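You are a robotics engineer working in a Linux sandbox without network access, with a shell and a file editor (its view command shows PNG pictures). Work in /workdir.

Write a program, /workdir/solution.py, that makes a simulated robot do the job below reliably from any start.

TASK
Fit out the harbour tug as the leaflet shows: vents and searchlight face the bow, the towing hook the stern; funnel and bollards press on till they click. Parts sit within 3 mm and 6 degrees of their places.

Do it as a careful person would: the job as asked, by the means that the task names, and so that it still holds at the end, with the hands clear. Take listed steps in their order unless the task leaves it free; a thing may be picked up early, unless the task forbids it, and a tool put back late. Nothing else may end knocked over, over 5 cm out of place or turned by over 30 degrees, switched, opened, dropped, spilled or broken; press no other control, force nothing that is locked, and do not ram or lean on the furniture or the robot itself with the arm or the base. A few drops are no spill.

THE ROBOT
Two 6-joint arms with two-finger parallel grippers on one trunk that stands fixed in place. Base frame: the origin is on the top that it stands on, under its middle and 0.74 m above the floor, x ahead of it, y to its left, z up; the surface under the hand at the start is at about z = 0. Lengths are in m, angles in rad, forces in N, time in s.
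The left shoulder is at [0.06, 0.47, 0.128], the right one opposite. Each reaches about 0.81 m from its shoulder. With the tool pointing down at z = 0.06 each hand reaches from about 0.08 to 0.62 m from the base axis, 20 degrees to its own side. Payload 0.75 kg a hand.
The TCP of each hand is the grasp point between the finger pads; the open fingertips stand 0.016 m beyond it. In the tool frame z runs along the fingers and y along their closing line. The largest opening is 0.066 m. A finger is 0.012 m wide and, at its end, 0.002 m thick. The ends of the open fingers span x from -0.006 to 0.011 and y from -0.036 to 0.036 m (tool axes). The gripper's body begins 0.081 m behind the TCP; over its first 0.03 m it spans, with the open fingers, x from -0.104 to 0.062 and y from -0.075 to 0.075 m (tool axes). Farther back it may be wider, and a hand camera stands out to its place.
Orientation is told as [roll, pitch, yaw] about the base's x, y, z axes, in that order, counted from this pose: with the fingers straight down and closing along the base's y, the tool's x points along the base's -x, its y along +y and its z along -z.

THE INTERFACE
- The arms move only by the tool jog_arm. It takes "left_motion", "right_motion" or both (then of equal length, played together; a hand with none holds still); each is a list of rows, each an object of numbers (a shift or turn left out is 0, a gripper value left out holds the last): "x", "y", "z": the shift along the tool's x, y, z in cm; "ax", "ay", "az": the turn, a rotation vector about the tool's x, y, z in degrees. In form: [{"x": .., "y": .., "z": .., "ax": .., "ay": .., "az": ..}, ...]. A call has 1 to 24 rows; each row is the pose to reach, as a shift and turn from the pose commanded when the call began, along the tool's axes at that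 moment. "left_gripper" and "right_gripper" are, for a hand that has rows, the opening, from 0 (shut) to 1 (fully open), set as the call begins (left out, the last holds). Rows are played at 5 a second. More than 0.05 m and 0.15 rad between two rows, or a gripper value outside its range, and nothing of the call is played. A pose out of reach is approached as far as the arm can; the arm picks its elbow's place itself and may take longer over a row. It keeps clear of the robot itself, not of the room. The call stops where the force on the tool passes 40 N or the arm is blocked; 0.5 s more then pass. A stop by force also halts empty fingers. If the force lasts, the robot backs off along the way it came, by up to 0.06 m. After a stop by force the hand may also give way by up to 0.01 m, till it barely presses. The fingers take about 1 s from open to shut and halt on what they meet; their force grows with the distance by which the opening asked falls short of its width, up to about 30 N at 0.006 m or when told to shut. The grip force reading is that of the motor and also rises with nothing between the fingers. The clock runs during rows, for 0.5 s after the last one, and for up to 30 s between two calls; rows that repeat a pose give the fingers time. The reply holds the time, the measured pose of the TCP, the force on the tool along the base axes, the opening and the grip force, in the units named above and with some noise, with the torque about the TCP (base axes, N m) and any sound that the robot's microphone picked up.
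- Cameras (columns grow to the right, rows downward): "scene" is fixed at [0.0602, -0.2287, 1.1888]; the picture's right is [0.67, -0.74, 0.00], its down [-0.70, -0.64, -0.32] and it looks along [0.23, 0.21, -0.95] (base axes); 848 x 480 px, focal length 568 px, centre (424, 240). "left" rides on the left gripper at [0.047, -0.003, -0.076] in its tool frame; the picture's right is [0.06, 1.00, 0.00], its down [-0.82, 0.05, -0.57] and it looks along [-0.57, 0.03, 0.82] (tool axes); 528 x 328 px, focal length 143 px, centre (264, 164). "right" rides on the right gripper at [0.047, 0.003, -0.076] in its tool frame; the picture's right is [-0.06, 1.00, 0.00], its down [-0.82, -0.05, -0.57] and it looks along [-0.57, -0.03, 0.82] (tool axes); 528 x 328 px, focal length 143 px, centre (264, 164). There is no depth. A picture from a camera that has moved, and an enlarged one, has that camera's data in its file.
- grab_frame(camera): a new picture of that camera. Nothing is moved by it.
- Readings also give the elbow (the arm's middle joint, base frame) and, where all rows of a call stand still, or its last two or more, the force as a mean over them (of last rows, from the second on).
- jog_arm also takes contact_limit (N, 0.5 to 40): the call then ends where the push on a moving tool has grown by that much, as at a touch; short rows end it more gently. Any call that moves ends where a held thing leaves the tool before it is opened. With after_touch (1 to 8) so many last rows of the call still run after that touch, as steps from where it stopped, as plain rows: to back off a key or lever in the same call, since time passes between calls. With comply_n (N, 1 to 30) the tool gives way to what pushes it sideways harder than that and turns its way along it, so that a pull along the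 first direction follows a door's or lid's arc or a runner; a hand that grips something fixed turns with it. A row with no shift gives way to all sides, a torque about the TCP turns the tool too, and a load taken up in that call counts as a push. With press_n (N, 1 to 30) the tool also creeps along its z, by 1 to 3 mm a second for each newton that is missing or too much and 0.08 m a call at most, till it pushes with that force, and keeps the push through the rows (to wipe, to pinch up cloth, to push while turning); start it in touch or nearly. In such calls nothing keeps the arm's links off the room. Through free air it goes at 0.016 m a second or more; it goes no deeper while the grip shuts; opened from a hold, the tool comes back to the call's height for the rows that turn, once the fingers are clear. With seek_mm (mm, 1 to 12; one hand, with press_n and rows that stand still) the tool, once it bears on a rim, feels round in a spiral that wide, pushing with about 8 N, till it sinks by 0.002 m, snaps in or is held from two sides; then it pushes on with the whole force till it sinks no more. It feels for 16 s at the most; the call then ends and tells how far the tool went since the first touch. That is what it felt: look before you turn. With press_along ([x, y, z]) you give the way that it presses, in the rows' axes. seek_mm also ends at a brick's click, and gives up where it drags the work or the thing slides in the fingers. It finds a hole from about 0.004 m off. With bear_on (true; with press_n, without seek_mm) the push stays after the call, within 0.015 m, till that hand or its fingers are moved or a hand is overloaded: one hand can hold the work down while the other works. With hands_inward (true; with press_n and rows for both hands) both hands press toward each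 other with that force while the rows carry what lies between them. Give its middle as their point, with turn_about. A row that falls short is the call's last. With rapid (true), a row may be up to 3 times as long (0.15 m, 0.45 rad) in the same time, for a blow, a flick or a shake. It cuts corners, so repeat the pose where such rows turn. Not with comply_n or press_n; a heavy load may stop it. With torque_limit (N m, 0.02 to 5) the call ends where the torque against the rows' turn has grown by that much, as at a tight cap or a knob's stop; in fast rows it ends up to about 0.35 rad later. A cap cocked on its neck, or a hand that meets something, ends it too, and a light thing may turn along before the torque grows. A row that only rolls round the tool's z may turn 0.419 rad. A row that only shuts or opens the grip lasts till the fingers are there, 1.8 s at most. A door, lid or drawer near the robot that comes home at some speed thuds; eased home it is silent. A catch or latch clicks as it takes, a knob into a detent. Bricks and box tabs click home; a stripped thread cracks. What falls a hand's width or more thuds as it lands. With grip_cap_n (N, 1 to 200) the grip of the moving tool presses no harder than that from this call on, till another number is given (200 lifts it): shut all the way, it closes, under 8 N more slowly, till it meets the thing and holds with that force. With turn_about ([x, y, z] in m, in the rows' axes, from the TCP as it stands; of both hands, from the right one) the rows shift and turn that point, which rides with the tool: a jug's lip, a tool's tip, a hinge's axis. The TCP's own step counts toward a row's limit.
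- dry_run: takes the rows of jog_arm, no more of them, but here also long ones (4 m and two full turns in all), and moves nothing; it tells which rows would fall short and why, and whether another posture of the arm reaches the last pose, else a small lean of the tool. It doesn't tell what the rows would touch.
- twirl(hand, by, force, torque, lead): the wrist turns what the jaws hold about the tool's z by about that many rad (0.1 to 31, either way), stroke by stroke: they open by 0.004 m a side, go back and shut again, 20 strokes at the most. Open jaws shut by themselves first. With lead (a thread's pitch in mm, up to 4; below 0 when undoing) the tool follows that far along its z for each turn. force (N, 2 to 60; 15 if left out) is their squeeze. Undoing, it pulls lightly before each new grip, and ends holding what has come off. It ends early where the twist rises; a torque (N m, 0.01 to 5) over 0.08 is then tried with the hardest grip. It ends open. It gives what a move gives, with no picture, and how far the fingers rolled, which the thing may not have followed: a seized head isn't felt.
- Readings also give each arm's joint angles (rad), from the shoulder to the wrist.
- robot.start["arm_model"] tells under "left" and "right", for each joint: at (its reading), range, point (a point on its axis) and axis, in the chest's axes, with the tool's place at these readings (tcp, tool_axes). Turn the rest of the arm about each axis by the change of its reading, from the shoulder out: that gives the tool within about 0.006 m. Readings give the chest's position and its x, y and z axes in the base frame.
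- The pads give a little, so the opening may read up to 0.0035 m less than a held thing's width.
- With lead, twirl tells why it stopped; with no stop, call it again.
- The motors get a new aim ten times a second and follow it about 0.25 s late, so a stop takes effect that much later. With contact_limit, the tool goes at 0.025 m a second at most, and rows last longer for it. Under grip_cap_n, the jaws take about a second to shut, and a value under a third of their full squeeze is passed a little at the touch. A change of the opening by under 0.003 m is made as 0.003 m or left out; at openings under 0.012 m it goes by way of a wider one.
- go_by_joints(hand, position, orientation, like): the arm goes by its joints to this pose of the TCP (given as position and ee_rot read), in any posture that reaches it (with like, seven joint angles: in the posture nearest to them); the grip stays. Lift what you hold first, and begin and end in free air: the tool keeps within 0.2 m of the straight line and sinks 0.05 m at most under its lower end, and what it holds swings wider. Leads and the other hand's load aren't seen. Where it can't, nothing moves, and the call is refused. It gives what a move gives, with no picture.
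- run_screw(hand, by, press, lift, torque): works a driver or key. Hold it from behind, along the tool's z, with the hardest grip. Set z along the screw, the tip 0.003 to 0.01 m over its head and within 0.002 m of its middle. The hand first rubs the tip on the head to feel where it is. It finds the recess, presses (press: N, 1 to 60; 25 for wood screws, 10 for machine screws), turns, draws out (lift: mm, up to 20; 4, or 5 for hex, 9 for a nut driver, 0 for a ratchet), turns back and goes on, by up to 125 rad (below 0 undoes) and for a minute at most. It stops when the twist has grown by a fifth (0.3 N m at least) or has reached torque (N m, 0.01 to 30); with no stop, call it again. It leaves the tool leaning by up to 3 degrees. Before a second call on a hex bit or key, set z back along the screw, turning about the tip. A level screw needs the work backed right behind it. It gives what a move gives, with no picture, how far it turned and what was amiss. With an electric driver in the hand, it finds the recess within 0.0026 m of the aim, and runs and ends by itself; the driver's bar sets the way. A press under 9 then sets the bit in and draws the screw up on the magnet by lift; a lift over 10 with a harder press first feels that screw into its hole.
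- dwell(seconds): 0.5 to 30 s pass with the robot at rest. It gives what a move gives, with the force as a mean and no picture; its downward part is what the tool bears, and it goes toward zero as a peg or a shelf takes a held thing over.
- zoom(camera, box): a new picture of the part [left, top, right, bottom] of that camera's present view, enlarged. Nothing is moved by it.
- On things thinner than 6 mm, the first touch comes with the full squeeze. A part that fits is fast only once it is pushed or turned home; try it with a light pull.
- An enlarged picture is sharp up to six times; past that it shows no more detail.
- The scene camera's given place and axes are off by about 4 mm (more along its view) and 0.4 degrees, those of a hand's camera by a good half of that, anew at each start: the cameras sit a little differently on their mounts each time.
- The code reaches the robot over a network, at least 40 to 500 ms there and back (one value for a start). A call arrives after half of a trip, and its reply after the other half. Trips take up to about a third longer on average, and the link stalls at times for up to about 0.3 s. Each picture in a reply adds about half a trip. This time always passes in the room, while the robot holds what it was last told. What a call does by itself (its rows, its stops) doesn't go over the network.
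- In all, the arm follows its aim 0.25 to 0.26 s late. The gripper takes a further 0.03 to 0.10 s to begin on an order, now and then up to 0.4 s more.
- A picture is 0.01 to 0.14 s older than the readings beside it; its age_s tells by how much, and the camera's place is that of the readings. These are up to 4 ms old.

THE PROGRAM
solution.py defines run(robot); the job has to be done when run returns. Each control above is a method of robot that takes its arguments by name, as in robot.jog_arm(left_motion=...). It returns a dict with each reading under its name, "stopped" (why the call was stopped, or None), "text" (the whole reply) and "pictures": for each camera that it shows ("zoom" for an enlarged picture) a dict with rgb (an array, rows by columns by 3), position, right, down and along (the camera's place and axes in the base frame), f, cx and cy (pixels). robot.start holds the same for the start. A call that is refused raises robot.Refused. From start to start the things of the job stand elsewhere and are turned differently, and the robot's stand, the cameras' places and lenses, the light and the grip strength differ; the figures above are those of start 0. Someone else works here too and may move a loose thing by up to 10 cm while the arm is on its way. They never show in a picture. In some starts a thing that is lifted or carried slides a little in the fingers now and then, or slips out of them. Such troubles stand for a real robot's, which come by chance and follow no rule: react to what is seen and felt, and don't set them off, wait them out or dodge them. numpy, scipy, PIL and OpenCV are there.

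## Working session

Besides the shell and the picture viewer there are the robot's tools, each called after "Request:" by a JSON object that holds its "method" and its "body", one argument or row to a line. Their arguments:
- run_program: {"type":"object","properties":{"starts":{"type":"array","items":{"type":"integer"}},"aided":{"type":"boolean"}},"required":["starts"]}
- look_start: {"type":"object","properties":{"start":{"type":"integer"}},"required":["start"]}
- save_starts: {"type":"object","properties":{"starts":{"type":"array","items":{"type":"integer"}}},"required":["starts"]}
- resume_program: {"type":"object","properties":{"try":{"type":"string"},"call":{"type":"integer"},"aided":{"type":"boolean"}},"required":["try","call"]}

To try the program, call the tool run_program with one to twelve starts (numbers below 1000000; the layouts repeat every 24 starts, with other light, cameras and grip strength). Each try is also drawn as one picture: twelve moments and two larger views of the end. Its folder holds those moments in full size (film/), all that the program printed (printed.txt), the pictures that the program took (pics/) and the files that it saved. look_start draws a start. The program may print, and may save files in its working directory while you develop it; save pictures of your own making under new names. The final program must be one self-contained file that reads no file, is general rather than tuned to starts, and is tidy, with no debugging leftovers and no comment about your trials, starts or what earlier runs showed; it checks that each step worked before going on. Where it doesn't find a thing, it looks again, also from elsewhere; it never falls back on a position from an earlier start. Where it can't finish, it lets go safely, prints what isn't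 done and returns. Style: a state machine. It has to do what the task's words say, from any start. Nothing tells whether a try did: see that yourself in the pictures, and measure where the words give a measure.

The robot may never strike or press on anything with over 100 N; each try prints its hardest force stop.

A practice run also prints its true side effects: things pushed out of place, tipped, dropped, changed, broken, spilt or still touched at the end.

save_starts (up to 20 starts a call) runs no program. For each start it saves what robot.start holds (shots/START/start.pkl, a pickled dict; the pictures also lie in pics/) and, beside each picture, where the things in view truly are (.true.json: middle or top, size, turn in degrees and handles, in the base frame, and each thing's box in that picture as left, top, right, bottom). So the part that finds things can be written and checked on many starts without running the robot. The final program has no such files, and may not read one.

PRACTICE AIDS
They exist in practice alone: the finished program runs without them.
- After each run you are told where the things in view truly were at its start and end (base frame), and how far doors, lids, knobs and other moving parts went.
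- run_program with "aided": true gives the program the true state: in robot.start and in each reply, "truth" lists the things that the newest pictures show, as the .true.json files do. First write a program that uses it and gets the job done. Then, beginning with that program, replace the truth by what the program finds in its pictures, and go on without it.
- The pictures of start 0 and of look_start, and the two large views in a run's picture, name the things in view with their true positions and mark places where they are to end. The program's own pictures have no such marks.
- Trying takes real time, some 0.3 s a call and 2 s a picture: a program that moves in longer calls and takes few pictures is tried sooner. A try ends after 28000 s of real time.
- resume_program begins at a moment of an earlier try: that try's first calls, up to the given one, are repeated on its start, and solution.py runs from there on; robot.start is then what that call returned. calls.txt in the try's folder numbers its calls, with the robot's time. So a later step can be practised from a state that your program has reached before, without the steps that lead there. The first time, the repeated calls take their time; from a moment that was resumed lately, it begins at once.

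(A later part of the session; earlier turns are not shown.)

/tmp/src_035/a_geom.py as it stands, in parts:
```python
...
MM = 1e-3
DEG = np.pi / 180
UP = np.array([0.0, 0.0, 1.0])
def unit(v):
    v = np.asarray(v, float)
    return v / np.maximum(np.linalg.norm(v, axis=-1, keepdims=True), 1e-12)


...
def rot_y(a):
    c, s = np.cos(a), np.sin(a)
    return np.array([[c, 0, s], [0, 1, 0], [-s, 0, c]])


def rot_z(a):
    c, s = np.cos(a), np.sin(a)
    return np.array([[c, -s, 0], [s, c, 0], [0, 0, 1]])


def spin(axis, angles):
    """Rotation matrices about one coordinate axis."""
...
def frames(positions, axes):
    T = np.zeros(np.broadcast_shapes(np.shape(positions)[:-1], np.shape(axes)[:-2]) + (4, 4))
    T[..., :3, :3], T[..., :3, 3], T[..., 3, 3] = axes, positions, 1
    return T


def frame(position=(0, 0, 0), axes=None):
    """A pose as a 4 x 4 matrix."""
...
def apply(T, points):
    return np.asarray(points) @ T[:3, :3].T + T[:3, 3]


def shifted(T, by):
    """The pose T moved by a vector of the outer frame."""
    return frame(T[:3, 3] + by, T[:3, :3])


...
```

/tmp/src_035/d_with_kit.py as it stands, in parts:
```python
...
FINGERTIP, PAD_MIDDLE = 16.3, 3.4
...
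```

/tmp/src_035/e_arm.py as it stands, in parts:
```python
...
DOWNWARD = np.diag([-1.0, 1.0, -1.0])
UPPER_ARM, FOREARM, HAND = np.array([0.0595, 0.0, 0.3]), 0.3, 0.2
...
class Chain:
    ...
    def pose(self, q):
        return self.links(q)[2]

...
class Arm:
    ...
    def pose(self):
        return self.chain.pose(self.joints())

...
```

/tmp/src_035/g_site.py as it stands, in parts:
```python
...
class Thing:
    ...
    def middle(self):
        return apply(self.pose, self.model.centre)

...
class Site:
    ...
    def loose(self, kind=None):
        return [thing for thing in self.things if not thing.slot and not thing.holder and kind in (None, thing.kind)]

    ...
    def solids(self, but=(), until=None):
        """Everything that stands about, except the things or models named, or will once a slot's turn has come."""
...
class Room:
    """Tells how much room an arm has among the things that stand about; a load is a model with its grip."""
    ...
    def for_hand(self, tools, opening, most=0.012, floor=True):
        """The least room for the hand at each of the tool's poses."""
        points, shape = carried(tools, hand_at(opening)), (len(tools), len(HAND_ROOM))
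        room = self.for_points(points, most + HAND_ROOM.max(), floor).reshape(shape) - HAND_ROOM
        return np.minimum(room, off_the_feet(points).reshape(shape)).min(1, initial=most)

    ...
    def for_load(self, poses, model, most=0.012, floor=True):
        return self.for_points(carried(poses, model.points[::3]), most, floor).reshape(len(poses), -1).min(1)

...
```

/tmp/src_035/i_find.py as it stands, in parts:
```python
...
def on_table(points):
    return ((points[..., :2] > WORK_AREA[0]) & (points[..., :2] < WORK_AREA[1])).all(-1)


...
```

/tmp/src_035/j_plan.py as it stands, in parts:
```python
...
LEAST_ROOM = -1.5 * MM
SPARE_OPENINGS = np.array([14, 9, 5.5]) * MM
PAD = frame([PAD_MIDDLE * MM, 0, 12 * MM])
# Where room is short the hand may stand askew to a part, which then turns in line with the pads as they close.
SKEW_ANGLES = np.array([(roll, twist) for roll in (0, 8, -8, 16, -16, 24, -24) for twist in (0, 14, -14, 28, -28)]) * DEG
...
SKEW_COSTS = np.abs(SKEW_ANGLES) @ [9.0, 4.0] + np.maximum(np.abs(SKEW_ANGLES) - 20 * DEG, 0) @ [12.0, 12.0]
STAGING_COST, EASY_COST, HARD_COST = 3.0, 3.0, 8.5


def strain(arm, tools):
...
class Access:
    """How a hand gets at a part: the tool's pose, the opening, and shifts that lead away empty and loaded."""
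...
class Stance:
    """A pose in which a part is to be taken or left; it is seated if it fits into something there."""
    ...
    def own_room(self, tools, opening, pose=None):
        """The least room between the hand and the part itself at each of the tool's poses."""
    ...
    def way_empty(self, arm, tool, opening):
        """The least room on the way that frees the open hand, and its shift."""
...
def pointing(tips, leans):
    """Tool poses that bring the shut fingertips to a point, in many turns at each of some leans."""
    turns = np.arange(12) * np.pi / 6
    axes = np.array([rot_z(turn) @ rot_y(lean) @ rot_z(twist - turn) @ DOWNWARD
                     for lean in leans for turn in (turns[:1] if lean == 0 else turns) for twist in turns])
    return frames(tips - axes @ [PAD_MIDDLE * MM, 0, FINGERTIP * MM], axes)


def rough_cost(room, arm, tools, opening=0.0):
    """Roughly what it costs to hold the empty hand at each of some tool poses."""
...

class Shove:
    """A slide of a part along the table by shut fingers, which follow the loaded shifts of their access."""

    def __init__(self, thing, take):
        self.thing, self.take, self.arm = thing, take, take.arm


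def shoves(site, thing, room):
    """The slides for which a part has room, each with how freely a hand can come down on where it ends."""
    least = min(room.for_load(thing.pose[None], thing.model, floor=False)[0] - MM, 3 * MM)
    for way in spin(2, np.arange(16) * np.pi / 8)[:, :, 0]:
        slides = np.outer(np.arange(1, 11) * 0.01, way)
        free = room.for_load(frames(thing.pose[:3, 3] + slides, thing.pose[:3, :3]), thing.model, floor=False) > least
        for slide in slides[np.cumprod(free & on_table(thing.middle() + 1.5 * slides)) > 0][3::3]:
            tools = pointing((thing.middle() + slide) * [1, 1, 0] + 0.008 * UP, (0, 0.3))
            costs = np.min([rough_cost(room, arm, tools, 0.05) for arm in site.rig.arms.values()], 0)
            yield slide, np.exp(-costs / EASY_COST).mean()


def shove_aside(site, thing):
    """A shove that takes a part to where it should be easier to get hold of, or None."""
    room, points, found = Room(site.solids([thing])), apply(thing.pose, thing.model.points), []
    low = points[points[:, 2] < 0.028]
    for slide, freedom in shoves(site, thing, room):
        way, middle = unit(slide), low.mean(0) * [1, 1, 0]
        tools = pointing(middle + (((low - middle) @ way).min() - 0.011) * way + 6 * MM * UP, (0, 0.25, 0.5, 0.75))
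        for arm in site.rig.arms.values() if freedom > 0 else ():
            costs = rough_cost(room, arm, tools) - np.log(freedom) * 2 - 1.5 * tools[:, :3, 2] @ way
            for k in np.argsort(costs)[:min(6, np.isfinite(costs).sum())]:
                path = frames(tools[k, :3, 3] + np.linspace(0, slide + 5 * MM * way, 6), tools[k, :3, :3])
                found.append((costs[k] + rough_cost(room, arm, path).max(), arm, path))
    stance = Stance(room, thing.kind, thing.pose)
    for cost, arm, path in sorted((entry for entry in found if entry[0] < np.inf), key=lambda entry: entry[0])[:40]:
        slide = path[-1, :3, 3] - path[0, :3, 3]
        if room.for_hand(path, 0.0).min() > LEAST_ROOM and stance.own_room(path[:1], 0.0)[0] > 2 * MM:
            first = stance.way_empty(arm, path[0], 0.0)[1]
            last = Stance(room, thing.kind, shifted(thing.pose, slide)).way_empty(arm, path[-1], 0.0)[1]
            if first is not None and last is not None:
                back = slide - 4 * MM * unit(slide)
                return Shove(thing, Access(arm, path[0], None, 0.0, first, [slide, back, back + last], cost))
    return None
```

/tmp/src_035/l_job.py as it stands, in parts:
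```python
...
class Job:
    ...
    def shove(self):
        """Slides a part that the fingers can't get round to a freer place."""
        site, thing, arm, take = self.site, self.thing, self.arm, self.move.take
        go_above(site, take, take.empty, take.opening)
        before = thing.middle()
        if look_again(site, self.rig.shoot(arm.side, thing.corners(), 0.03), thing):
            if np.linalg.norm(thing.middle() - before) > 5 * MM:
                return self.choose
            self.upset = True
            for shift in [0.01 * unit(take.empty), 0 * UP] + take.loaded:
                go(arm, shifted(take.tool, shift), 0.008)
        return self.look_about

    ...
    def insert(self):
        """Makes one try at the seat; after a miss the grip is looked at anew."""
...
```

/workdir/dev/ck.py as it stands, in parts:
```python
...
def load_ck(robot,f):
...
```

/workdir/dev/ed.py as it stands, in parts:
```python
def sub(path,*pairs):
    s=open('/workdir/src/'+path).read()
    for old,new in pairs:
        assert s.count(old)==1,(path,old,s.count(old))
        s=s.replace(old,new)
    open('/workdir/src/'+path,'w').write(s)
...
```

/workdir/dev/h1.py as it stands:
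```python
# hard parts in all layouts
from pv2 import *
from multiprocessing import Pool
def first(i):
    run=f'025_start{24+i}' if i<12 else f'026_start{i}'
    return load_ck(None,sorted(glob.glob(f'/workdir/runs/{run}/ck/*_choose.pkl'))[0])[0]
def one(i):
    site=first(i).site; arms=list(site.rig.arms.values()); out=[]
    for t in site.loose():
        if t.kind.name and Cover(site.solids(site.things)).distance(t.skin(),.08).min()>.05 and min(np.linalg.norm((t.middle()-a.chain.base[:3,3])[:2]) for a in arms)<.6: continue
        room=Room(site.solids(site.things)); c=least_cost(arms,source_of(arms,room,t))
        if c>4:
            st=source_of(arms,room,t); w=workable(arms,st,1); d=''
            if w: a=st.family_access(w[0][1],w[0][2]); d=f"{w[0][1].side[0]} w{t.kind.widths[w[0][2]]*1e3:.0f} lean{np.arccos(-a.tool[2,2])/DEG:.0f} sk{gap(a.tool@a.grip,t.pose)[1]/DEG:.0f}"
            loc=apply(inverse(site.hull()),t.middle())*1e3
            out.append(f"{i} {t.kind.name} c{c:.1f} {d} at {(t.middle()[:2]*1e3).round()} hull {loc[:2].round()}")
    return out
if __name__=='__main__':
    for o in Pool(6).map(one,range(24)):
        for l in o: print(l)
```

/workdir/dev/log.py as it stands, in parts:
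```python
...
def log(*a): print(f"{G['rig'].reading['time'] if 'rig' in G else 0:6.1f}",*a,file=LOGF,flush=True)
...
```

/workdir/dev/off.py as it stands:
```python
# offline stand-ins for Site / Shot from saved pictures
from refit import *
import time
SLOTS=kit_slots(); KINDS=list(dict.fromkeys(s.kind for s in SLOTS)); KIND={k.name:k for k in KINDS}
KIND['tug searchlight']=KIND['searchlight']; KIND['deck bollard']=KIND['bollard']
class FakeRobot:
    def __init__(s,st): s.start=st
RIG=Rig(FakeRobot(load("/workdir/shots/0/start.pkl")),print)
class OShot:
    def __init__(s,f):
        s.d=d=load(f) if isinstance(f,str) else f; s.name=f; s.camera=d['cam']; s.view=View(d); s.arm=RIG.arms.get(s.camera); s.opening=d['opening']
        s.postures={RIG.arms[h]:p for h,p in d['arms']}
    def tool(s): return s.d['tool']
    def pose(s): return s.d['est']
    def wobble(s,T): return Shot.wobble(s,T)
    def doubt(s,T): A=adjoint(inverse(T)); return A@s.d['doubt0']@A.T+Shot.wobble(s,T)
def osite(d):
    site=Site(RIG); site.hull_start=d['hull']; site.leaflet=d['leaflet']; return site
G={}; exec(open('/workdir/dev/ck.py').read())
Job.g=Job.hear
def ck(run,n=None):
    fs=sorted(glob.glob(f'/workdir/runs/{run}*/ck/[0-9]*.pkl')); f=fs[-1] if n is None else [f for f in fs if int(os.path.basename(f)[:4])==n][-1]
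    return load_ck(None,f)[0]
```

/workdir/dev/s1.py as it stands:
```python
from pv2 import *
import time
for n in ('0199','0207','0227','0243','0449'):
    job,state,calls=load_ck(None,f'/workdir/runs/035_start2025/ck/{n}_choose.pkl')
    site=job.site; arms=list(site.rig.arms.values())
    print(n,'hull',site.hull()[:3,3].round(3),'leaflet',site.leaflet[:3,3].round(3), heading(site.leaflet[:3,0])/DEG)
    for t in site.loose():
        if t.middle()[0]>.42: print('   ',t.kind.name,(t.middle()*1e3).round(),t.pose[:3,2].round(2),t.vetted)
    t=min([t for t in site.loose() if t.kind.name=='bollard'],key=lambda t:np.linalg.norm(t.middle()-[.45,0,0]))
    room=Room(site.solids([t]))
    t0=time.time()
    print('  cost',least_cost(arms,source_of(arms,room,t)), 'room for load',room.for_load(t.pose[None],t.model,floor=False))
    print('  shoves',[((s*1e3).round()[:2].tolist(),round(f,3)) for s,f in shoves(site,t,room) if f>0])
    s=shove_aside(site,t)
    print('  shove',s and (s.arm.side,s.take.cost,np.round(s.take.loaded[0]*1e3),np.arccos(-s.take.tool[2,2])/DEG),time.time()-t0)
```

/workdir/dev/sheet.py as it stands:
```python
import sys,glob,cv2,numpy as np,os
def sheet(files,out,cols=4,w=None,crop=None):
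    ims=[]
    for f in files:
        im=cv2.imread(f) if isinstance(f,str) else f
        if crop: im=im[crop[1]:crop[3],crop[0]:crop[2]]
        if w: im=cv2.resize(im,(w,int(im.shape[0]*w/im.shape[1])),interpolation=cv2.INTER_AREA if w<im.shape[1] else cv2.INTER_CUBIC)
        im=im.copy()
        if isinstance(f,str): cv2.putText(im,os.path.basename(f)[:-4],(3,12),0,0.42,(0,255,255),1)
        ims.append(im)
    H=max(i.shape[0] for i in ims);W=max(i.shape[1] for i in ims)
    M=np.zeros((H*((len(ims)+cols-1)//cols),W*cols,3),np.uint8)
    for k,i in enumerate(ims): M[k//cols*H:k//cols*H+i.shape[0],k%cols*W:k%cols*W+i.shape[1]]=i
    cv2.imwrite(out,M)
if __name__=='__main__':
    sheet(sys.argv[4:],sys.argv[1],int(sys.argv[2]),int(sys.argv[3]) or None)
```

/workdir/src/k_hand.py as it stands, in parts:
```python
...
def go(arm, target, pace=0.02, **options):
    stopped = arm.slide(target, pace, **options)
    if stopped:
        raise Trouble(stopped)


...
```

```bash
cd /workdir; cat dev/pv2.py | head -30; cat dev/j6.py; cat dev/lib.py; cat dev/mk.sh; grep -l shove runs/0[23]*/log.txt
```

```text
# pv2.py RUN:CK ... : zoomed plan views round the hull
from off import *
def draw(site,S=1500,mark=(),extra=()):
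    c=site.hull()[:2,3]; im=np.full((int(.36*S),int(.62*S),3),235,np.uint8); px=lambda p:np.int32(np.c_[(c[1]+.31-p[:,1])*S,(c[0]+.27-p[:,0])*S])
    for s,T in site.solids(site.things):
        P=apply(T,s.corners); cv2.polylines(im,[cv2.convexHull(px(P))],True,(150,150,150) if P[:,2].max()>.03 else (0,140,220))
    for t in site.things:
        for s in t.model.solids: cv2.polylines(im,[cv2.convexHull(px(apply(t.pose,s.corners)))],True,(0,0,255) if t in mark else (90,0,0))
        cv2.putText(im,t.kind.name.split()[-1][:4],tuple(map(int,px(t.middle()[None])[0]+[10,-10])),0,.4,(0,110,0))
    for P,col in extra: cv2.polylines(im,[px(P)],False,col,2)
    return im
if __name__=='__main__':
    ims=[]
    for a in sys.argv[1:]:
        r,n=a.split(':'); site=ck(r,int(n)).site; im=draw(site); cv2.putText(im,a,(5,20),0,.6,(0,0,0),1); ims.append(im)
        for t in site.loose():
            if t.middle()[0]>site.hull()[0,3] and abs(t.middle()[1]-site.hull()[1,3])<.3: print(a,t.kind.name,(t.middle()*1e3).round())
    cv2.imwrite('t1.png',np.concatenate([np.concatenate(ims[k:k+2],1) for k in range(0,len(ims),2)],0))
from j4 import *
if sys.argv[1]=='real':
    R=[]
    for i in range(12):
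        site=first(i).site; c=Cover(HULL.placed(site.hull()))
        for t in site.things:
            P=apply(t.pose,t.model.points); loc=apply(inverse(site.hull()),t.middle())
            R.append((c.distance(P,.1).min()*1e3,min(np.linalg.norm((t.middle()-a.chain.base[:3,3])[:2]) for a in site.rig.arms.values()),loc[0]*1e3,loc[1]*1e3,t.kind.name))
    print([(round(r[0]),round(r[2]),round(r[3]),r[4][-5:]) for r in sorted(R)[:24]]); print(np.round(sorted(r[1] for r in R)[-14:],3)); print(sum(r[0]<40 for r in R)/12, [(round(r[2]),round(r[3]),r[4][-5:]) for r in sorted(R,key=lambda r:-r[1])[:14]])
    print([first(i).site.hull()[:2,3].round(3).tolist() for i in range(12)])
else:
    rng=np.random.default_rng(int(sys.argv[1])); t0=time.time(); n=0; bad=[]; sites=[first(i).site for i in range(12)]; C=[]
    while time.time()-t0<float(sys.argv[2]):
        site=sites[rng.integers(12)]; arms=list(site.rig.arms.values()); slot=site.slots[rng.integers(20)]; k=slot.kind; room=Room(site.solids(site.things))
        T=frame([rng.uniform(.15,.55),rng.uniform(-.35,.35),0],rot_z(rng.uniform(0,6.28)))@k.usual[0]; th=Thing(k,T,None)
        d=Cover(HULL.placed(site.hull())).distance(apply(T,k.model.points),.1).min(); loc=apply(inverse(site.hull()),th.middle())
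        if not .008<d<.04 or min(np.linalg.norm((th.middle()-a.chain.base[:3,3])[:2]) for a in arms)>.625: continue
        if Cover(HULL.placed(site.hull())).distance(th.middle()[None]*[1,1,0]+.07*UP,.1)[0]<.008: continue
        n+=1; c=least_cost(arms,source_of(arms,room,th)); C.append(c)
        if c>10: print(k.name,f'{c:.1f} d{d*1e3:.0f}',(loc[:2]*1e3).round(),th.middle()[:2].round(3),flush=True)
    print(n,np.percentile(np.minimum(C,99),[50,70,80,90,95]).round(1))
import glob,pickle,os,sys
exec(''.join(open(f).read() for f in sorted(glob.glob('/workdir/src/[a-y]_*.py'))))
np.set_printoptions(precision=4,suppress=True,linewidth=170)
sys.path.insert(0,'/workdir/dev')
from sheet import sheet
def load(f):
    d=pickle.load(open(f,'rb'))
    if isinstance(d,dict) and 'rgb' in d and np.ndim(d['rgb'])<3: d['rgb']=cv2.imdecode(d['rgb'],1)
    return d
def overlay(view,items,S=2,step=4,crop=None):
    im=cv2.resize(view.rgb[...,::-1],None,fx=S,fy=S,interpolation=cv2.INTER_CUBIC).copy(); ats=[]
    for k,(m,T) in enumerate(items):
        tr=view.outline(m,T,step); ats.append(tr.at)
        for a,w in zip(tr.at,tr.weight):
            p=(a+.5)*S-.5
            cv2.circle(im,(int(p[0]*16),int(p[1]*16)),10,[(0,255,0),(255,0,255),(255,255,0)][k%3] if w>=1 else (255,128,0),-1,cv2.LINE_AA,4)
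    if crop and len(ats[0]):
        c=((ats[0].min(0)+ats[0].max(0))/2*S).astype(int); im=cv2.getRectSubPix(im,crop,(float(c[0]),float(c[1])))
    return im
#!/bin/bash
# usage: mk.sh script.py  -> solution.py = src + script
cd /workdir; cat src/[a-y]_*.py "$@" > solution.py
runs/025_start27/log.txt
runs/025_start28/log.txt
runs/025_start29/log.txt
runs/025_start32/log.txt
runs/025_start33/log.txt
runs/025_start34/log.txt
runs/026_start13/log.txt
runs/026_start14/log.txt
runs/026_start18/log.txt
runs/026_start19/log.txt
runs/026_start21/log.txt
runs/026_start23/log.txt
runs/027_start37/log.txt
```

```bash
cd /workdir; cat > dev/s2.py <<'EOF'
from pv2 import *
import time, off, lib
def pointing2(tips, leans, n=24, m=6):
    turns = np.arange(n) * 2*np.pi / n
    axes = np.array([rot_z(turn) @ rot_y(lean) @ rot_z(twist - turn) @ DOWNWARD
                     for lean in leans for turn in (turns[:1] if lean == 0 else turns) for twist in np.arange(12)*np.pi/6])
    return frames(tips - axes @ [PAD_MIDDLE * MM, 0, FINGERTIP * MM], axes)
for n in ('0207','0243','0449'):
    job,state,calls=load_ck(None,f'/workdir/runs/035_start2025/ck/{n}_choose.pkl')
    site=job.site; arms=list(site.rig.arms.values())
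    t=min([t for t in site.loose() if t.kind.name=='bollard'],key=lambda t:np.linalg.norm(t.middle()-[.45,0,0]))
    room=Room(site.solids([t]))
    print(n,t.middle())
    for dx in (-15,-10,-5,0,5,10):
        row=''
        for dy in (-25,0,25):
            tools=pointing2(t.middle()*[1,1,0]+np.array([dx,dy,6])*MM,(0,.25,.5,.75,.9,1.05,1.2))
            for arm in arms:
                c=rough_cost(room,arm,tools); k=c.argmin()
                row+=f" {arm.side[0]} {c[k]:5.1f} l{np.arccos(-tools[k,2,2])/DEG:3.0f} n{np.isfinite(c).sum():3d}"
            row+=' |'
        print(dx,row)
EOF
python3 dev/s2.py; for d in runs/02[5-7]*; do grep -H "shove" $d/log.txt | head -3 | cut -c1-150; done
```

```text
0207 [ 0.4425 -0.0263  0.008 ]
-15  l   inf l  0 n  0 r   inf l  0 n  0 | l   inf l  0 n  0 r   inf l  0 n  0 | l   inf l  0 n  0 r   inf l  0 n  0 |
-10  l   inf l  0 n  0 r   inf l  0 n  0 | l   inf l  0 n  0 r   6.5 l 52 n  2 | l   inf l  0 n  0 r   inf l  0 n  0 |
-5  l   inf l  0 n  0 r   inf l  0 n  0 | l   inf l  0 n  0 r   6.4 l 43 n  3 | l   inf l  0 n  0 r   inf l  0 n  0 |
0  l   inf l  0 n  0 r   5.0 l 43 n  8 | l   inf l  0 n  0 r   3.9 l 43 n  1 | l   inf l  0 n  0 r   inf l  0 n  0 |
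5  l   inf l  0 n  0 r   2.6 l 29 n 11 | l   9.7 l 43 n  1 r   4.7 l 43 n  3 | l   8.2 l 43 n  1 r   7.3 l 43 n  1 |
10  l   inf l  0 n  0 r   2.0 l 29 n 16 | l   inf l  0 n  0 r   2.6 l 43 n  4 | l   6.2 l 43 n  2 r   3.3 l 43 n  3 |
0243 [ 0.4381 -0.0128  0.0079]
-15  l   inf l  0 n  0 r   inf l  0 n  0 | l   inf l  0 n  0 r   inf l  0 n  0 | l   inf l  0 n  0 r   inf l  0 n  0 |
-10  l   inf l  0 n  0 r   7.8 l 52 n  2 | l   inf l  0 n  0 r   inf l  0 n  0 | l   inf l  0 n  0 r   inf l  0 n  0 |
-5  l   inf l  0 n  0 r   4.2 l 52 n  3 | l   inf l  0 n  0 r   inf l  0 n  0 | l   inf l  0 n  0 r   inf l  0 n  0 |
0  l   inf l  0 n  0 r   4.4 l 43 n  5 | l   inf l  0 n  0 r   inf l  0 n  0 | l   inf l  0 n  0 r   inf l  0 n  0 |
5  l   inf l  0 n  0 r   3.4 l 43 n  6 | l   inf l  0 n  0 r   inf l  0 n  0 | l   inf l  0 n  0 r   inf l  0 n  0 |
10  l   inf l  0 n  0 r   3.7 l 43 n 10 | l   inf l  0 n  0 r   5.2 l 43 n  3 | l   7.0 l 43 n  1 r   7.8 l 43 n  1 |
0449 [ 0.4381 -0.0128  0.0079]
-15  l   inf l  0 n  0 r   inf l  0 n  0 | l   inf l  0 n  0 r   inf l  0 n  0 | l   inf l  0 n  0 r   inf l  0 n  0 |
-10  l   inf l  0 n  0 r   7.3 l 52 n  2 | l   inf l  0 n  0 r   inf l  0 n  0 | l   inf l  0 n  0 r   inf l  0 n  0 |
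-5  l   inf l  0 n  0 r   4.2 l 52 n  3 | l   inf l  0 n  0 r   inf l  0 n  0 | l   inf l  0 n  0 r   inf l  0 n  0 |
0  l   inf l  0 n  0 r   4.1 l 43 n  5 | l   inf l  0 n  0 r   inf l  0 n  0 | l   inf l  0 n  0 r   inf l  0 n  0 |
5  l   inf l  0 n  0 r   3.5 l 43 n  7 | l   inf l  0 n  0 r   inf l  0 n  0 | l   inf l  0 n  0 r   inf l  0 n  0 |
10  l   inf l  0 n  0 r   3.5 l 43 n 11 | l   inf l  0 n  0 r   4.7 l 43 n  3 | l   inf l  0 n  0 r   inf l  0 n  0 |
runs/025_start27/log.txt: 244.7 shove @191
runs/025_start27/log.txt: 244.7 EVENT shove lifeboat
runs/025_start28/log.txt: 698.7 shove @418
runs/025_start28/log.txt: 698.7 EVENT shove bollard
runs/025_start29/log.txt: 679.3 shove @567
runs/025_start29/log.txt: 679.3 EVENT shove bollard
runs/025_start32/log.txt: 618.8 shove @517
runs/025_start32/log.txt: 618.8 EVENT shove bollard
runs/025_start33/log.txt: 506.2 shove @350
runs/025_start33/log.txt: 506.2 EVENT shove bollard
runs/025_start34/log.txt: 680.9 shove @420
runs/025_start34/log.txt: 680.9 EVENT shove bollard
runs/026_start13/log.txt: 237.2 shove @249
runs/026_start13/log.txt: 237.2 EVENT shove towing post
runs/026_start13/log.txt: 299.7 shove @281
runs/026_start14/log.txt: 331.1 shove @231
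runs/026_start14/log.txt: 331.1 EVENT shove bollard
runs/026_start18/log.txt: 360.9 shove @325
runs/026_start18/log.txt: 360.9 EVENT shove lifeboat
runs/026_start19/log.txt: 366.6 shove @254
runs/026_start19/log.txt: 366.6 EVENT shove lifeboat
runs/026_start21/log.txt:1056.9 shove @769
runs/026_start21/log.txt:1056.9 EVENT shove mast
runs/026_start21/log.txt:1092.6 shove @772
runs/026_start23/log.txt: 300.0 shove @239
runs/026_start23/log.txt: 300.0 EVENT shove lifeboat
runs/027_start37/log.txt: 312.7 shove @241
runs/027_start37/log.txt: 312.7 EVENT shove bollard
```

```bash
cd /workdir; cat > /tmp/e1.py <<'EOF'
import sys; sys.path.insert(0,'/workdir/dev')
from ed import *
sub('j_plan.py',
('''    turns = np.arange(12) * np.pi / 6
    axes = np.array([rot_z(turn) @ rot_y(lean) @ rot_z(twist - turn) @ DOWNWARD
                     for lean in leans for turn in (turns[:1] if lean == 0 else turns) for twist in turns])
''','''    twists = spin(2, np.arange(12) * np.pi / 6)
    axes = np.concatenate([rot_z(turn) @ rot_y(lean) @ rot_z(-turn) @ twists @ DOWNWARD for lean in leans
                           for turn in np.linspace(0, 2 * np.pi, max(int(40 * lean), 12) if lean else 1, endpoint=False)])
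'''),
("6 * MM * UP, (0, 0.25, 0.5, 0.75))","6 * MM * UP, SHOVE_LEANS)"),
("STAGING_COST, EASY_COST, HARD_COST = 3.0, 3.0, 8.5\n","STAGING_COST, EASY_COST, HARD_COST = 3.0, 3.0, 8.5\nSHOVE_LEANS = (0, 0.25, 0.5, 0.65, 0.8, 0.95)\n"))
EOF
python3 /tmp/e1.py; sed -i "/'  shoves'/d" dev/s1.py; python3 dev/s1.py | grep -v '^    '
```

```text
0199 hull [0.369 0.01  0.   ] leaflet [0.557 0.083 0.   ] 8.607670235300947
  cost 11.912858315281841 room for load [0.012]
  shove None 1.0886750221252441
0207 hull [0.369 0.01  0.   ] leaflet [0.557 0.083 0.   ] 8.607670235300947
  cost inf room for load [0.012]
  shove None 0.9338183403015137
0227 hull [0.369 0.01  0.   ] leaflet [0.557 0.083 0.   ] 8.607670235300947
  cost 16.557700166067498 room for load [0.012]
  shove None 1.075211763381958
0243 hull [0.369 0.01  0.   ] leaflet [0.557 0.083 0.   ] 8.607670235300947
  cost inf room for load [0.0116]
  shove None 0.9211599826812744
0449 hull [0.369 0.01  0.   ] leaflet [0.557 0.083 0.   ] 8.607670235300947
  cost inf room for load [0.012]
  shove None 0.995821475982666
```

```bash
cd /workdir; cat > dev/s3.py <<'EOF'
from pv2 import *
import time, collections
for n in ('0199','0207','0227','0243','0449'):
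    job,state,calls=load_ck(None,f'/workdir/runs/035_start2025/ck/{n}_choose.pkl')
    site=job.site; arms=list(site.rig.arms.values())
    thing=min([t for t in site.loose() if t.kind.name=='bollard'],key=lambda t:np.linalg.norm(t.middle()-[.45,0,0]))
    room, points, found = Room(site.solids([thing])), apply(thing.pose, thing.model.points), []
    low = points[points[:, 2] < 0.028]
    for slide, freedom in shoves(site, thing, room):
        way, middle = unit(slide), low.mean(0) * [1, 1, 0]
        tools = pointing(middle + (((low - middle) @ way).min() - 0.011) * way + 6 * MM * UP, SHOVE_LEANS)
        for arm in site.rig.arms.values() if freedom > 0 else ():
            c0=rough_cost(room, arm, tools)
            c1=rough_cost(room, arm, frames(tools[:,:3,3]+slide+5*MM*way,tools[:,:3,:3]))
            costs = c0+c1 - np.log(freedom) * 2 - 1.5 * tools[:, :3, 2] @ way
            if np.isfinite(c0).any(): print(n,(slide[:2]*1e3).round(),arm.side,np.isfinite(c0).sum(),np.isfinite(costs).sum(),round(costs.min(),1))
            for k in np.argsort(costs)[:min(6, np.isfinite(costs).sum())]:
                path = frames(tools[k, :3, 3] + np.linspace(0, slide + 5 * MM * way, 6), tools[k, :3, :3])
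                found.append((costs[k] + rough_cost(room, arm, path).max(), arm, path))
    stance = Stance(room, thing.kind, thing.pose); why=collections.Counter()
    for cost, arm, path in sorted((entry for entry in found if entry[0] < np.inf), key=lambda entry: entry[0])[:40]:
        slide = path[-1, :3, 3] - path[0, :3, 3]
        a,b=room.for_hand(path, 0.0).min(),stance.own_room(path[:1], 0.0)[0]
        first = stance.way_empty(arm, path[0], 0.0)[1]
        last = Stance(room, thing.kind, shifted(thing.pose, slide)).way_empty(arm, path[-1], 0.0)[1]
        why[(a>LEAST_ROOM,b>2*MM,first is not None,last is not None)]+=1
    print(n,{tuple(map(int,k)):v for k,v in why.items()})
EOF
python3 dev/s3.py
```

```text
0199 [40.  0.] left 2 0 inf
0199 [70.  0.] left 2 0 inf
0199 [ 0. 40.] left 6 5 16.2
0199 [ 0. 40.] right 7 0 inf
0199 [ 0. 70.] left 6 5 17.1
0199 [ 0. 70.] right 7 0 inf
0199 [  0. 100.] left 6 2 14.9
0199 [  0. 100.] right 7 0 inf
0199 [ -0. -70.] left 20 3 18.8
0199 [  -0. -100.] left 20 0 inf
0199 [ 15. -37.] left 13 0 inf
0199 [ 15. -37.] right 1 1 25.0
0199 [ 27. -65.] left 13 0 inf
0199 [ 27. -65.] right 1 1 27.1
0199 [ 38. -92.] left 13 0 inf
0199 [ 38. -92.] right 1 0 inf
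0199 [ 49. -49.] left 7 0 inf
0199 [ 71. -71.] left 7 0 inf
0199 [ 37. -15.] left 2 0 inf
0199 {(1, 0, 1, 1): 3, (1, 1, 1, 1): 1, (0, 0, 1, 0): 2, (0, 0, 1, 1): 1}
0207 [27. 65.] right 1 0 inf
0207 [  -0. -100.] right 1 0 inf
0207 {}
0227 [27. 65.] right 4 0 inf
0227 [  -0. -100.] right 2 1 23.4
0227 {}
0243 [27. 65.] right 1 0 inf
0243 [38. 92.] right 1 0 inf
0243 {}
0449 [27. 65.] right 1 0 inf
0449 [38. 92.] right 1 0 inf
0449 {}
```

```bash
cd /workdir; cat src/k_hand.py; sed -n 1,117p src/a_geom.py
```

```text
# ---------------------------------------------------------------- handling a part

GENTLE_GRIP, MOST_TURN = 7, 4.2 * DEG


def in_tool(grip, shift, turn):
    """The covariance of a held part's pose from deviations (mm, degrees) along and about the axes at the pads."""
    carry = adjoint(inverse(grip) @ PAD)
    return carry @ spread(shift, turn) @ carry.T


def go(arm, target, pace=0.02, **options):
    stopped = arm.slide(target, pace, **options)
    if stopped:
        raise Trouble(stopped)


def ease_to(arm, target, within, tries):
    """Takes the tool straight to a pose, and corrects what it misses by along the base's axes."""
    for _ in range(tries):
        go(arm, target, 0.012)
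        if (np.abs(arm.pose()[:3, 3] - target[:3, 3]) < np.array(within) * MM).all():
            break


def go_above(site, access, shift, opening=None):
    travel(site, access.arm, access.arm.chain.solve(shifted(access.tool, shift))[0], opening)


def back_off(site, arm):
    """Takes a hand that was stopped into free air by the roomiest way."""
    here, room, choices = arm.pose(), Room(site.solids()), []
    arm.adrift = False
    for way in (UP, unit(UP - here[:3, 2]), -here[:3, 2]):
        if arm.straight(here, shifted(here, 0.05 * way)) is not None:
            tools = frames(here[:3, 3] + np.outer([0.01, 0.02, 0.035, 0.05], way), here[:3, :3])
            choices.append((room.for_hand(tools, arm.opening()).sum(), way))
    if choices and here[2, 3] < 0.28:
        arm.slide(shifted(here, 0.05 * max(choices, key=lambda choice: choice[0])[1]))
    arm.take_up()
    if arm.aim_guessed:
        park(site, arm)


def holds(arm, width):
    return abs(arm.opening() - width + 0.5 * MM) < max(4 * MM, 0.12 * width) and arm.opening() > 2.5 * MM


def is_empty(arm, width):
    return arm.opening() < max(min(width - 6 * MM, 0.5 * width), 2.5 * MM)


def grasp(access, thing, width):
    """Closes the fingers on a part; tells whether they hold it."""
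    arm = access.arm
    if abs(arm.opening() - access.opening) > 1.5 * MM:
        arm.set_fingers(access.opening)
    go(arm, shifted(access.tool, 0.012 * unit(access.empty)))
    go(arm, access.tool, 0.012)
    short = arm.pose()[:3, 3] - access.tool[:3, 3]
    if short @ unit(access.empty) > 7 * MM:
        return False
    if (np.abs(short) > [1.5 * MM, 1.5 * MM, 1.2 * MM]).any():
        ease_to(arm, access.tool, (1.5, 1.5, 1.2), 2)
    for _ in range(2):
        if apply(arm.pose(), hand_at(access.opening))[:, 2].min() < 5 * MM and arm.pushes_down() > 8:
            go(arm, shifted(arm.pose(), 1.5 * MM * UP))
    missed = to_twist(inverse(access.tool @ PAD) @ arm.pose() @ PAD) * [1, 0, 1, 0, 1, 0]
    arm.set_fingers(0.0, GENTLE_GRIP)
    arm.set_fingers(0.0)
    thing.grip = PAD @ inverse(from_twist(missed)) @ inverse(PAD) @ access.grip
    return holds(arm, width)


def study_grip(site, arm):
    """Finds in a picture how the part sits in the fingers; gives the fit, or None if it can't be made out."""
    thing = arm.load
    shot = site.rig.shoot(arm.side, apply(arm.pose() @ thing.grip, thing.model.box), 0.012)
    search, best = Search(site, shot, [thing]), None

    def fit_near(grip, shift, turn):
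        cov = in_tool(grip, shift, turn)
        return search.judge(thing.kind, locate(thing.model, search.view, shot.tool() @ grip, cov, 3.0, 3000))

    for margin, *doubt in ((0.0, (0.7, 0.4, 0.7), (1, 1.5, 1)), (0.04, (3, 0.6, 3), (2, 9, 2)), (0.1, (5, 1, 5), (6, 20, 6))):
        if not best or best.support < 0.55 or margin < 0.1:
            fit = fit_near(thing.grip, *doubt)
            fit.traced -= 50 * gap(shot.tool() @ thing.grip, fit.pose)[1]
            best = fit if not best or fit.support > best.support + margin and fit.traced > best.traced else best
    for swing in (45, -45, 80, -80):
        if best.support < 0.62:
            fit = fit_near(PAD @ frame(axes=rot_y(swing * DEG)) @ inverse(PAD) @ thing.grip, (3, 0.6, 3), (2, 10, 2))
            best = fit if fit.support > max(best.support, 0.4) + 0.15 and fit.score > 1.5 * best.score + 10 else best
    if best.support < 0.42:
        return None
    thing.grip = inverse(shot.tool()) @ best.pose
    return best


def study_ground(site, arm, slot):
    """Where pictures show a slot to be, by the hull and by the part that bears the slot."""
    hull = site.learn_from_hull(site.rig.zoom(arm.side, np.array([264, 110]), 0.67))
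    seen = np.eye(4) if hull is None else hull @ inverse(site.hull())
    if slot.bearer:
        bearer = slot.bearer.thing
        search, T = Search(site, site.rig.shoot(arm.side, bearer.corners(), 0.008), [bearer]), seen @ bearer.pose
        doubt = level_doubt(T, 1.3, 0.4, 0.3, 1) + search.shot.wobble(T)
        fit = search.judge(bearer.kind, locate(bearer.model, search.view, T, doubt, 3.0, 1500))
        if fit.support > 0.55 and fit.shown > 0.25 and gap(T, fit.pose)[0] < (1 + 6 * fit.shown) * MM:
            return fit.pose @ slot.place
        if fit.support < 0.4 < fit.shown:
            site.doubt_fitted()
    return seen @ site.place_of(slot)


def bear_down(arm, target, force, pace=0.01, rest=0):
    """Lowers the tool toward a pose and pushes down with a force; tells how far above the pose it stays."""
    path = arm.straight(arm.pose(), target)
    if path is None:
        raise Trouble("the way leaves the arm's reach")
    stopped = arm.follow(np.r_[path, path[-1:]], pace, push=-force * UP, rest=rest)
    if stopped:
        raise Trouble(stopped)
    return arm.pose()[2, 3] - target[2, 3]


def touch_top(arm, slot, tool):
    """Sets the shut fingertips on a part, again if they land so far off its middle that they would cock it."""
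    for _ in range(3):
        ease_to(arm, shifted(tool, (slot.kind.entry + 3 * MM) * UP), (0.8, 0.8, 1.5), 3)
        bear_down(arm, tool, 4.0)
        if slot.clicked or np.linalg.norm((arm.pose() - tool)[:2, 3]) < 1.5 * MM:
            break


def press_home(arm, slot, most):
    """Pushes straight down, harder each time, till a click is heard or the force reads as high as it may."""
    here, force = arm.pose(), 9
    while force < 34 and not slot.clicked and arm.pushes_down() < most:
        bear_down(arm, frame([*here[:2, 3], arm.pose()[2, 3] - 0.5 * MM], here[:3, :3]), force, 0.012, 2)
        force += 4 if arm.pushes_down() < 27 else 2


def rise_over(seat, pose, model):
    """How far the highest corner of a part's underside stands above its seat."""
    return apply(inverse(seat) @ pose, model.box[::2])[:, 2].max()


class Hunch:
    """Where, beside the place that the pictures gave, a seat may truly lie."""

    STEP, CATCH = 0.25 * MM, 1.1 * MM

    def __init__(self):
        self.offsets = np.stack(np.meshgrid(*[np.arange(-20, 21) * self.STEP] * 2, [0.0], indexing="ij"), -1)[:, :, 0]
        squares = (self.offsets ** 2).sum(-1)
        self.odds = np.exp(-0.5 * squares / (0.8 * MM) ** 2) + 0.04 * np.exp(-0.5 * squares / (2 * MM) ** 2)

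    def best(self):
        return self.offsets.reshape(-1, 3)[cv2.GaussianBlur(self.odds, (0, 0), 0.7 * self.CATCH / self.STEP).argmax()]

    def rule_out(self, offset):
        self.odds *= 1 - 0.85 / (1 + (np.linalg.norm((self.offsets - offset)[..., :2], axis=-1) / self.CATCH) ** 6)


def try_seat(site, arm, slot, seat, hunch, force):
    """Lowers the held part once where its seat most likely is; tells whether it went all the way down."""
    thing, entry = arm.load, arm.load.kind.entry
    tool = shifted(seat, hunch.best()) @ inverse(thing.grip)
    ease_to(arm, shifted(tool, (entry + 3.5 * MM) * UP), (0.6, 0.6, 1.5), 3)
    left = bear_down(arm, shifted(tool, max(0.3 * entry, entry - 6 * MM) * UP), 2.5)
    offset, sank = (arm.pose() @ thing.grip - seat)[:3, 3], left < min(0.7 * entry, 6 * MM) - 2.6 * MM
    if sank:
        here = arm.pose()
        bear_down(arm, frame([*here[:2, 3], tool[2, 3]], here[:3, :3]), force, rest=2 * thing.kind.clicks)
        study_grip(site, arm)
        if slot.clicked or rise_over(seat, arm.pose() @ thing.grip, thing.model) < min(0.45 * entry, 3.5 * MM):
            return True
    hunch.rule_out(offset)
    here = arm.pose()
    go(arm, shifted(here, (entry + 4 * MM - apply(inverse(seat) @ here @ thing.grip, thing.model.box)[:, 2].min()) * UP))
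    return False


def take_up_play(arm, home):
    """Eases a seated part toward its place on the hull, so that the play of stacked joints doesn't add up."""
    off = (home - arm.pose() @ arm.load.grip)[:3, 3] * [1, 1, 0]
    if np.linalg.norm(off) > 1.2 * MM:
        tool = shifted(arm.pose(), np.clip(off, -2 * MM, 2 * MM))
        ease_to(arm, shifted(tool, 1.5 * MM * UP), (0.6, 0.6, 1.2), 3)
        bear_down(arm, tool, 3.0)


def misplacement(kind, seat, pose):
    """The shift and the angle by which a part is off its seat, allowing for its equal turns."""
    low = np.minimum(kind.model.centre, [np.inf, np.inf, 0.02])
    shift = apply(pose, low) - apply(seat, low)
    if kind.turns == ROUND:
        return shift, np.arccos(min(seat[:3, 2] @ pose[:3, 2], 1))
    return shift, min(gap(seat @ equal, pose)[1] for equal in kind.equals)


def mishaps(kind):
    """The ways in which a part may have missed its seat: raised, on a rim, or turned on its stud; and the doubt about each."""
    yield frame(0.4 * kind.entry * UP), (1.5, 0.4 * kind.entry / MM, 4.0, 4.0)
    if kind.entry < 6 * MM:
        for way in spin(2, np.arange(4) * np.pi / 2)[:, :, 0]:
            length = np.abs(way) @ kind.model.size
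            edge, tilt = frame(-length / 2 * way), from_twist(np.r_[0, 0, 0, 4 * MM / length * np.cross(way, UP)])
            yield shifted(edge @ tilt @ inverse(edge), 1.5 * MM * way), (1.2, 0.6, 1.5, 2.0)
    elif kind.turns < ROUND and kind.model.size[0] < 0.03:
        for turn in (6 * DEG, -6 * DEG):
            yield frame(axes=rot_z(turn)), (0.5, 0.3, 0.5, 2.0)


def study_seated(site, shot, thing, seat):
    """Fits a part at its seat and about it; gives the best fit, which tells whether the part is in its place."""
    search, kind, fits = Search(site, shot, [thing]), thing.kind, []
    for mishap, doubt in [(np.eye(4), (0.5, 0.3, 0.5, 2.0)), *mishaps(kind)]:
        T = seat @ mishap
        fits.append(search.judge(kind, locate(kind.model, search.view, T, level_doubt(T, *doubt) + shot.wobble(T), 3.0, 2500)))
    needed = fits[0].support + (0.12 if fits[0].support > 0.6 else 0.04)
    best = max((fit for fit in fits if fit.support > needed and fit.traced > fits[0].traced),
               key=lambda fit: fit.support, default=fits[0])
    search.vote(thing, seat, level_doubt(seat, 1, 0.5, 1, 2))
    shift, turn = misplacement(kind, seat, best.pose)
    sight = unit(apply(seat, kind.model.centre) - shot.pose()[:3, 3])
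    across, along = np.linalg.norm(np.cross(shift, sight)), abs(shift @ sight)
    near = across < np.clip(0.3 * kind.entry, 1.7 * MM, 2.4 * MM) and along < 3.5 * MM and turn < MOST_TURN
    best.seated = best.support > 0.5 and near and thing.votes.argmax() == 0
    return best


def on_its_stud(kind, seat, pose):
    """Whether a part has entered its seat the right way round, so that a push can take it home."""
    shift, turn = misplacement(kind, seat, pose)
    tilt = np.arccos(min(seat[:3, 2] @ pose[:3, 2], 1))
    return (np.linalg.norm(shift[:2]) < 3 * MM and shift[2] < kind.entry - MM and tilt < 12 * DEG
            and turn < np.hypot(tilt, 0.8 * MOST_TURN))


def seen_aslant(site, arm, thing):
    """Whether a hand's camera has a clear, slanting view of a part from where it is."""
    camera = Camera({**site.rig.wide[arm.side], "rgb": np.empty(site.rig.shapes[arm.side][::-1])}, site.rig.eye(arm.side),
                    site.solids([thing]) + [(solid, arm.pose()) for solid in finger_solids(arm.opening())])
    sight = thing.middle() - camera.pose[:3, 3]
    return (np.linalg.norm(sight) < 0.25 and unit(sight)[2] > -0.85 and unit(sight) @ camera.pose[:3, 2] > 0.75
            and camera.sees(thing.skin()).mean() > 0.7)
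"""Fits out the harbour tug in the order of its leaflet.

The hull and the parts are found by fitting models of their shapes to the edges and colours in the pictures; the hull
also serves as the gauge by which the errors of the arms' readings are learnt. Each part is picked up, looked at in
the fingers, lowered on to its seat, checked in a new picture and, where it is to click, pressed till that is heard.
Job, at the end of the file, is the state machine.
"""

import itertools
import re

import cv2
import numpy as np
from scipy.spatial import ConvexHull, cKDTree
from scipy.spatial.transform import Rotation

# ---------------------------------------------------------------- geometry

MM = 1e-3
DEG = np.pi / 180
UP = np.array([0.0, 0.0, 1.0])


def unit(v):
    v = np.asarray(v, float)
    return v / np.maximum(np.linalg.norm(v, axis=-1, keepdims=True), 1e-12)


def rot_x(a):
    c, s = np.cos(a), np.sin(a)
    return np.array([[1, 0, 0], [0, c, -s], [0, s, c]])


def rot_y(a):
    c, s = np.cos(a), np.sin(a)
    return np.array([[c, 0, s], [0, 1, 0], [-s, 0, c]])


def rot_z(a):
    c, s = np.cos(a), np.sin(a)
    return np.array([[c, -s, 0], [s, c, 0], [0, 0, 1]])


def spin(axis, angles):
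    """Rotation matrices about one coordinate axis."""
    i, j = (axis + 1) % 3, (axis + 2) % 3
    R = np.zeros(np.shape(angles) + (3, 3))
    R[..., axis, axis] = 1
    R[..., i, i] = R[..., j, j] = np.cos(angles)
    R[..., j, i] = np.sin(angles)
    R[..., i, j] = -R[..., j, i]
    return R


def frames(positions, axes):
    T = np.zeros(np.broadcast_shapes(np.shape(positions)[:-1], np.shape(axes)[:-2]) + (4, 4))
    T[..., :3, :3], T[..., :3, 3], T[..., 3, 3] = axes, positions, 1
    return T


def frame(position=(0, 0, 0), axes=None):
    """A pose as a 4 x 4 matrix."""
    T = np.eye(4)
    T[:3, 3] = position
    if axes is not None:
        T[:3, :3] = axes
    return T


def inverse(T):
    return frame(-T[:3, :3].T @ T[:3, 3], T[:3, :3].T)


def apply(T, points):
    return np.asarray(points) @ T[:3, :3].T + T[:3, 3]


def shifted(T, by):
    """The pose T moved by a vector of the outer frame."""
    return frame(T[:3, 3] + by, T[:3, :3])


def from_twist(twist):
    return frame(twist[:3], cv2.Rodrigues(np.array(twist[3:], float))[0])


def to_twist(T):
    return np.r_[T[:3, 3], Rotation.from_matrix(T[:3, :3]).as_rotvec()]


def gap(A, B):
    """Distance and angle between two poses."""
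    twist = to_twist(inverse(A) @ B)
    return np.linalg.norm(twist[:3]), np.linalg.norm(twist[3:])


def blend(A, B, share):
    return A @ from_twist(to_twist(inverse(A) @ B) * share)


def skew(v):
    return np.array([[0, -v[2], v[1]], [v[2], 0, -v[0]], [-v[1], v[0], 0]])


def adjoint(T):
    """Carries a small twist from the inner frame of T to its outer frame."""
    R = T[:3, :3]
    return np.block([[R, skew(T[:3, 3]) @ R], [np.zeros((3, 3)), R]])


def spread(shift, turn):
    """Covariance of a twist from its deviations in mm and degrees."""
    return np.diag(np.r_[np.ones(3) * shift * MM, np.ones(3) * turn * DEG] ** 2)


def heading(v):
    return np.arctan2(v[1], v[0])
```

```bash
cd /workdir; cat dev/rE.py; grep -n -i shove dev/log.py dev/ck.py dev/j8.py
```

```text
def run(robot):
    job=begin(robot); state=getattr(job,G['first']); n=0
    try:
        while state and n<700 and not os.path.exists('/workdir/dev/STOP'):
            n+=1
            try: state=step(job,state)
            except Trouble as t: event('TROUBLE',G['state'],job.thing.kind.name if job.thing else '',t); state=job.recover
    except Exception: log(traceback.format_exc()); print(traceback.format_exc()[-300:])
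    finish(job)
dev/log.py:39:Arm.follow=follow; VERBOSE=('pick','insert','set_down','press','shove')
dev/log.py:76:    if state.__name__ in ('look_about','give_up','shove','mend','feel','find_dropped'): event(state.__name__,job.thing.kind.name if job.thing else '')
```

```bash
cd /workdir; cat > /tmp/e2.py <<'EOF'
import sys; sys.path.insert(0,'/workdir/dev')
from ed import *
s=open('/workdir/src/j_plan.py').read()
a=s.index('class Shove:')
s=s[:a]+'''class Shove:
    """A slide of a part along the table by shut fingers, which go through some poses from where their access ends."""

    def __init__(self, thing, take, tools):
        self.thing, self.take, self.arm, self.tools = thing, take, take.arm, tools


def shoves(site, thing, room):
    """The slides for which a part has room, each with how freely a hand can come down on where it ends."""
    least = min(room.for_load(thing.pose[None], thing.model, floor=False)[0] - MM, 3 * MM)
    for way in spin(2, np.arange(24) * np.pi / 12)[:, :, 0]:
        slides = np.outer(np.arange(1, 11) * 0.01, way)
        free = room.for_load(frames(thing.pose[:3, 3] + slides, thing.pose[:3, :3]), thing.model, floor=False) > least
        for slide in slides[np.cumprod(free & on_table(thing.middle() + 1.5 * slides)) > 0][3::3]:
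            tools = pointing((thing.middle() + slide) * [1, 1, 0] + 0.008 * UP, (0, 0.3, 0.6))
            costs = np.min([rough_cost(room, arm, tools, 0.05) for arm in site.rig.arms.values()], 0)
            yield slide, np.exp(-costs / EASY_COST).mean()


def swung(tools, slide, share):
    """Tool poses after their fingertips have made a slide, a share of it by a turn about the wrist."""
    axes = Rotation.from_rotvec(share * np.cross(tools[:, :3, 2], slide) / HAND).as_matrix() @ tools[:, :3, :3]
    return frames(tools[:, :3, 3] + slide + (tools[:, :3, :3] - axes) @ TIPS, axes)


def shove_aside(site, thing):
    """A shove that takes a part to where it should be easier to get hold of, or None."""
    room, points, found = Room(site.solids([thing])), apply(thing.pose, thing.model.points), []
    low = points[points[:, 2] < 0.028]
    for slide, freedom in shoves(site, thing, room):
        way, middle = unit(slide), low.mean(0) * [1, 1, 0]
        tools = pointing(middle + (((low - middle) @ way).min() - 0.011) * way + 6 * MM * UP, SHOVE_LEANS)
        for arm in site.rig.arms.values() if freedom > 0 else ():
            costs = rough_cost(room, arm, tools) - np.log(freedom) * 2 - 1.5 * tools[:, :3, 2] @ way
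            some = np.argsort(costs)[:min(20, np.isfinite(costs).sum())]
            for share in (0.0, 0.5, 1.0, 1.5) if len(some) else ():
                paths = np.stack([swung(tools[some], part, share) for part in np.linspace(0, slide + 5 * MM * way, 6)], 1)
                totals = costs[some] + rough_cost(room, arm, paths).max(1) + share
                found += [(totals[k], arm, paths[k]) for k in np.argsort(totals)[:2] if totals[k] < np.inf]
    stance = Stance(room, thing.kind, thing.pose)
    for cost, arm, path in sorted(found, key=lambda entry: entry[0])[:60]:
        slide = apply(path[-1], TIPS) - apply(path[0], TIPS)
        if room.for_hand(path, 0.0).min() > LEAST_ROOM and stance.own_room(path[:1], 0.0)[0] > 2 * MM:
            first = stance.way_empty(arm, path[0], 0.0)[1]
            last = Stance(room, thing.kind, shifted(thing.pose, slide)).way_empty(arm, path[-1], 0.0)[1]
            if first is not None and last is not None:
                back = shifted(path[-1], -4 * MM * unit(slide))
                return Shove(thing, Access(arm, path[0], None, 0.0, first, None, cost), [path[-1], back, shifted(back, last)])
    return None
'''
open('/workdir/src/j_plan.py','w').write(s)
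sub('j_plan.py',("tips - axes @ [PAD_MIDDLE * MM, 0, FINGERTIP * MM], axes","tips - axes @ TIPS, axes"),
 ("PAD = frame([PAD_MIDDLE * MM, 0, 12 * MM])\n","PAD, TIPS = frame([PAD_MIDDLE * MM, 0, 12 * MM]), np.array([PAD_MIDDLE, 0, FINGERTIP]) * MM\n"))
sub('l_job.py',('''            for shift in [0.01 * unit(take.empty), 0 * UP] + take.loaded:
                go(arm, shifted(take.tool, shift), 0.008)
''','''            for tool in [shifted(take.tool, 0.01 * unit(take.empty)), take.tool] + self.move.tools:
                go(arm, tool, 0.008)
'''))
EOF
python3 /tmp/e2.py; sed -i 's/np.round(s.take.loaded\[0\]\*1e3)/np.round((apply(s.tools[0],TIPS)-apply(s.take.tool,TIPS))*1e3),gap(s.tools[0],s.take.tool)[1]\/DEG/' dev/s1.py; python3 dev/s1.py | grep -v '^    '
```

```text
0199 hull [0.369 0.01  0.   ] leaflet [0.557 0.083 0.   ] 8.607670235300947
  cost 11.912858315281841 room for load [0.012]
  shove ('left', np.float64(22.610609894152745), array([  0., -75.,   0.]), np.float64(0.0), np.float64(28.647889756541154)) 1.967198133468628
0207 hull [0.369 0.01  0.   ] leaflet [0.557 0.083 0.   ] 8.607670235300947
  cost inf room for load [0.012]
  shove None 1.6728487014770508
0227 hull [0.369 0.01  0.   ] leaflet [0.557 0.083 0.   ] 8.607670235300947
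  cost 16.557700166067498 room for load [0.012]
  shove None 1.8869855403900146
0243 hull [0.369 0.01  0.   ] leaflet [0.557 0.083 0.   ] 8.607670235300947
  cost inf room for load [0.0116]
  shove None 1.7645628452301025
0449 hull [0.369 0.01  0.   ] leaflet [0.557 0.083 0.   ] 8.607670235300947
  cost inf room for load [0.012]
  shove None 1.9004230499267578
```

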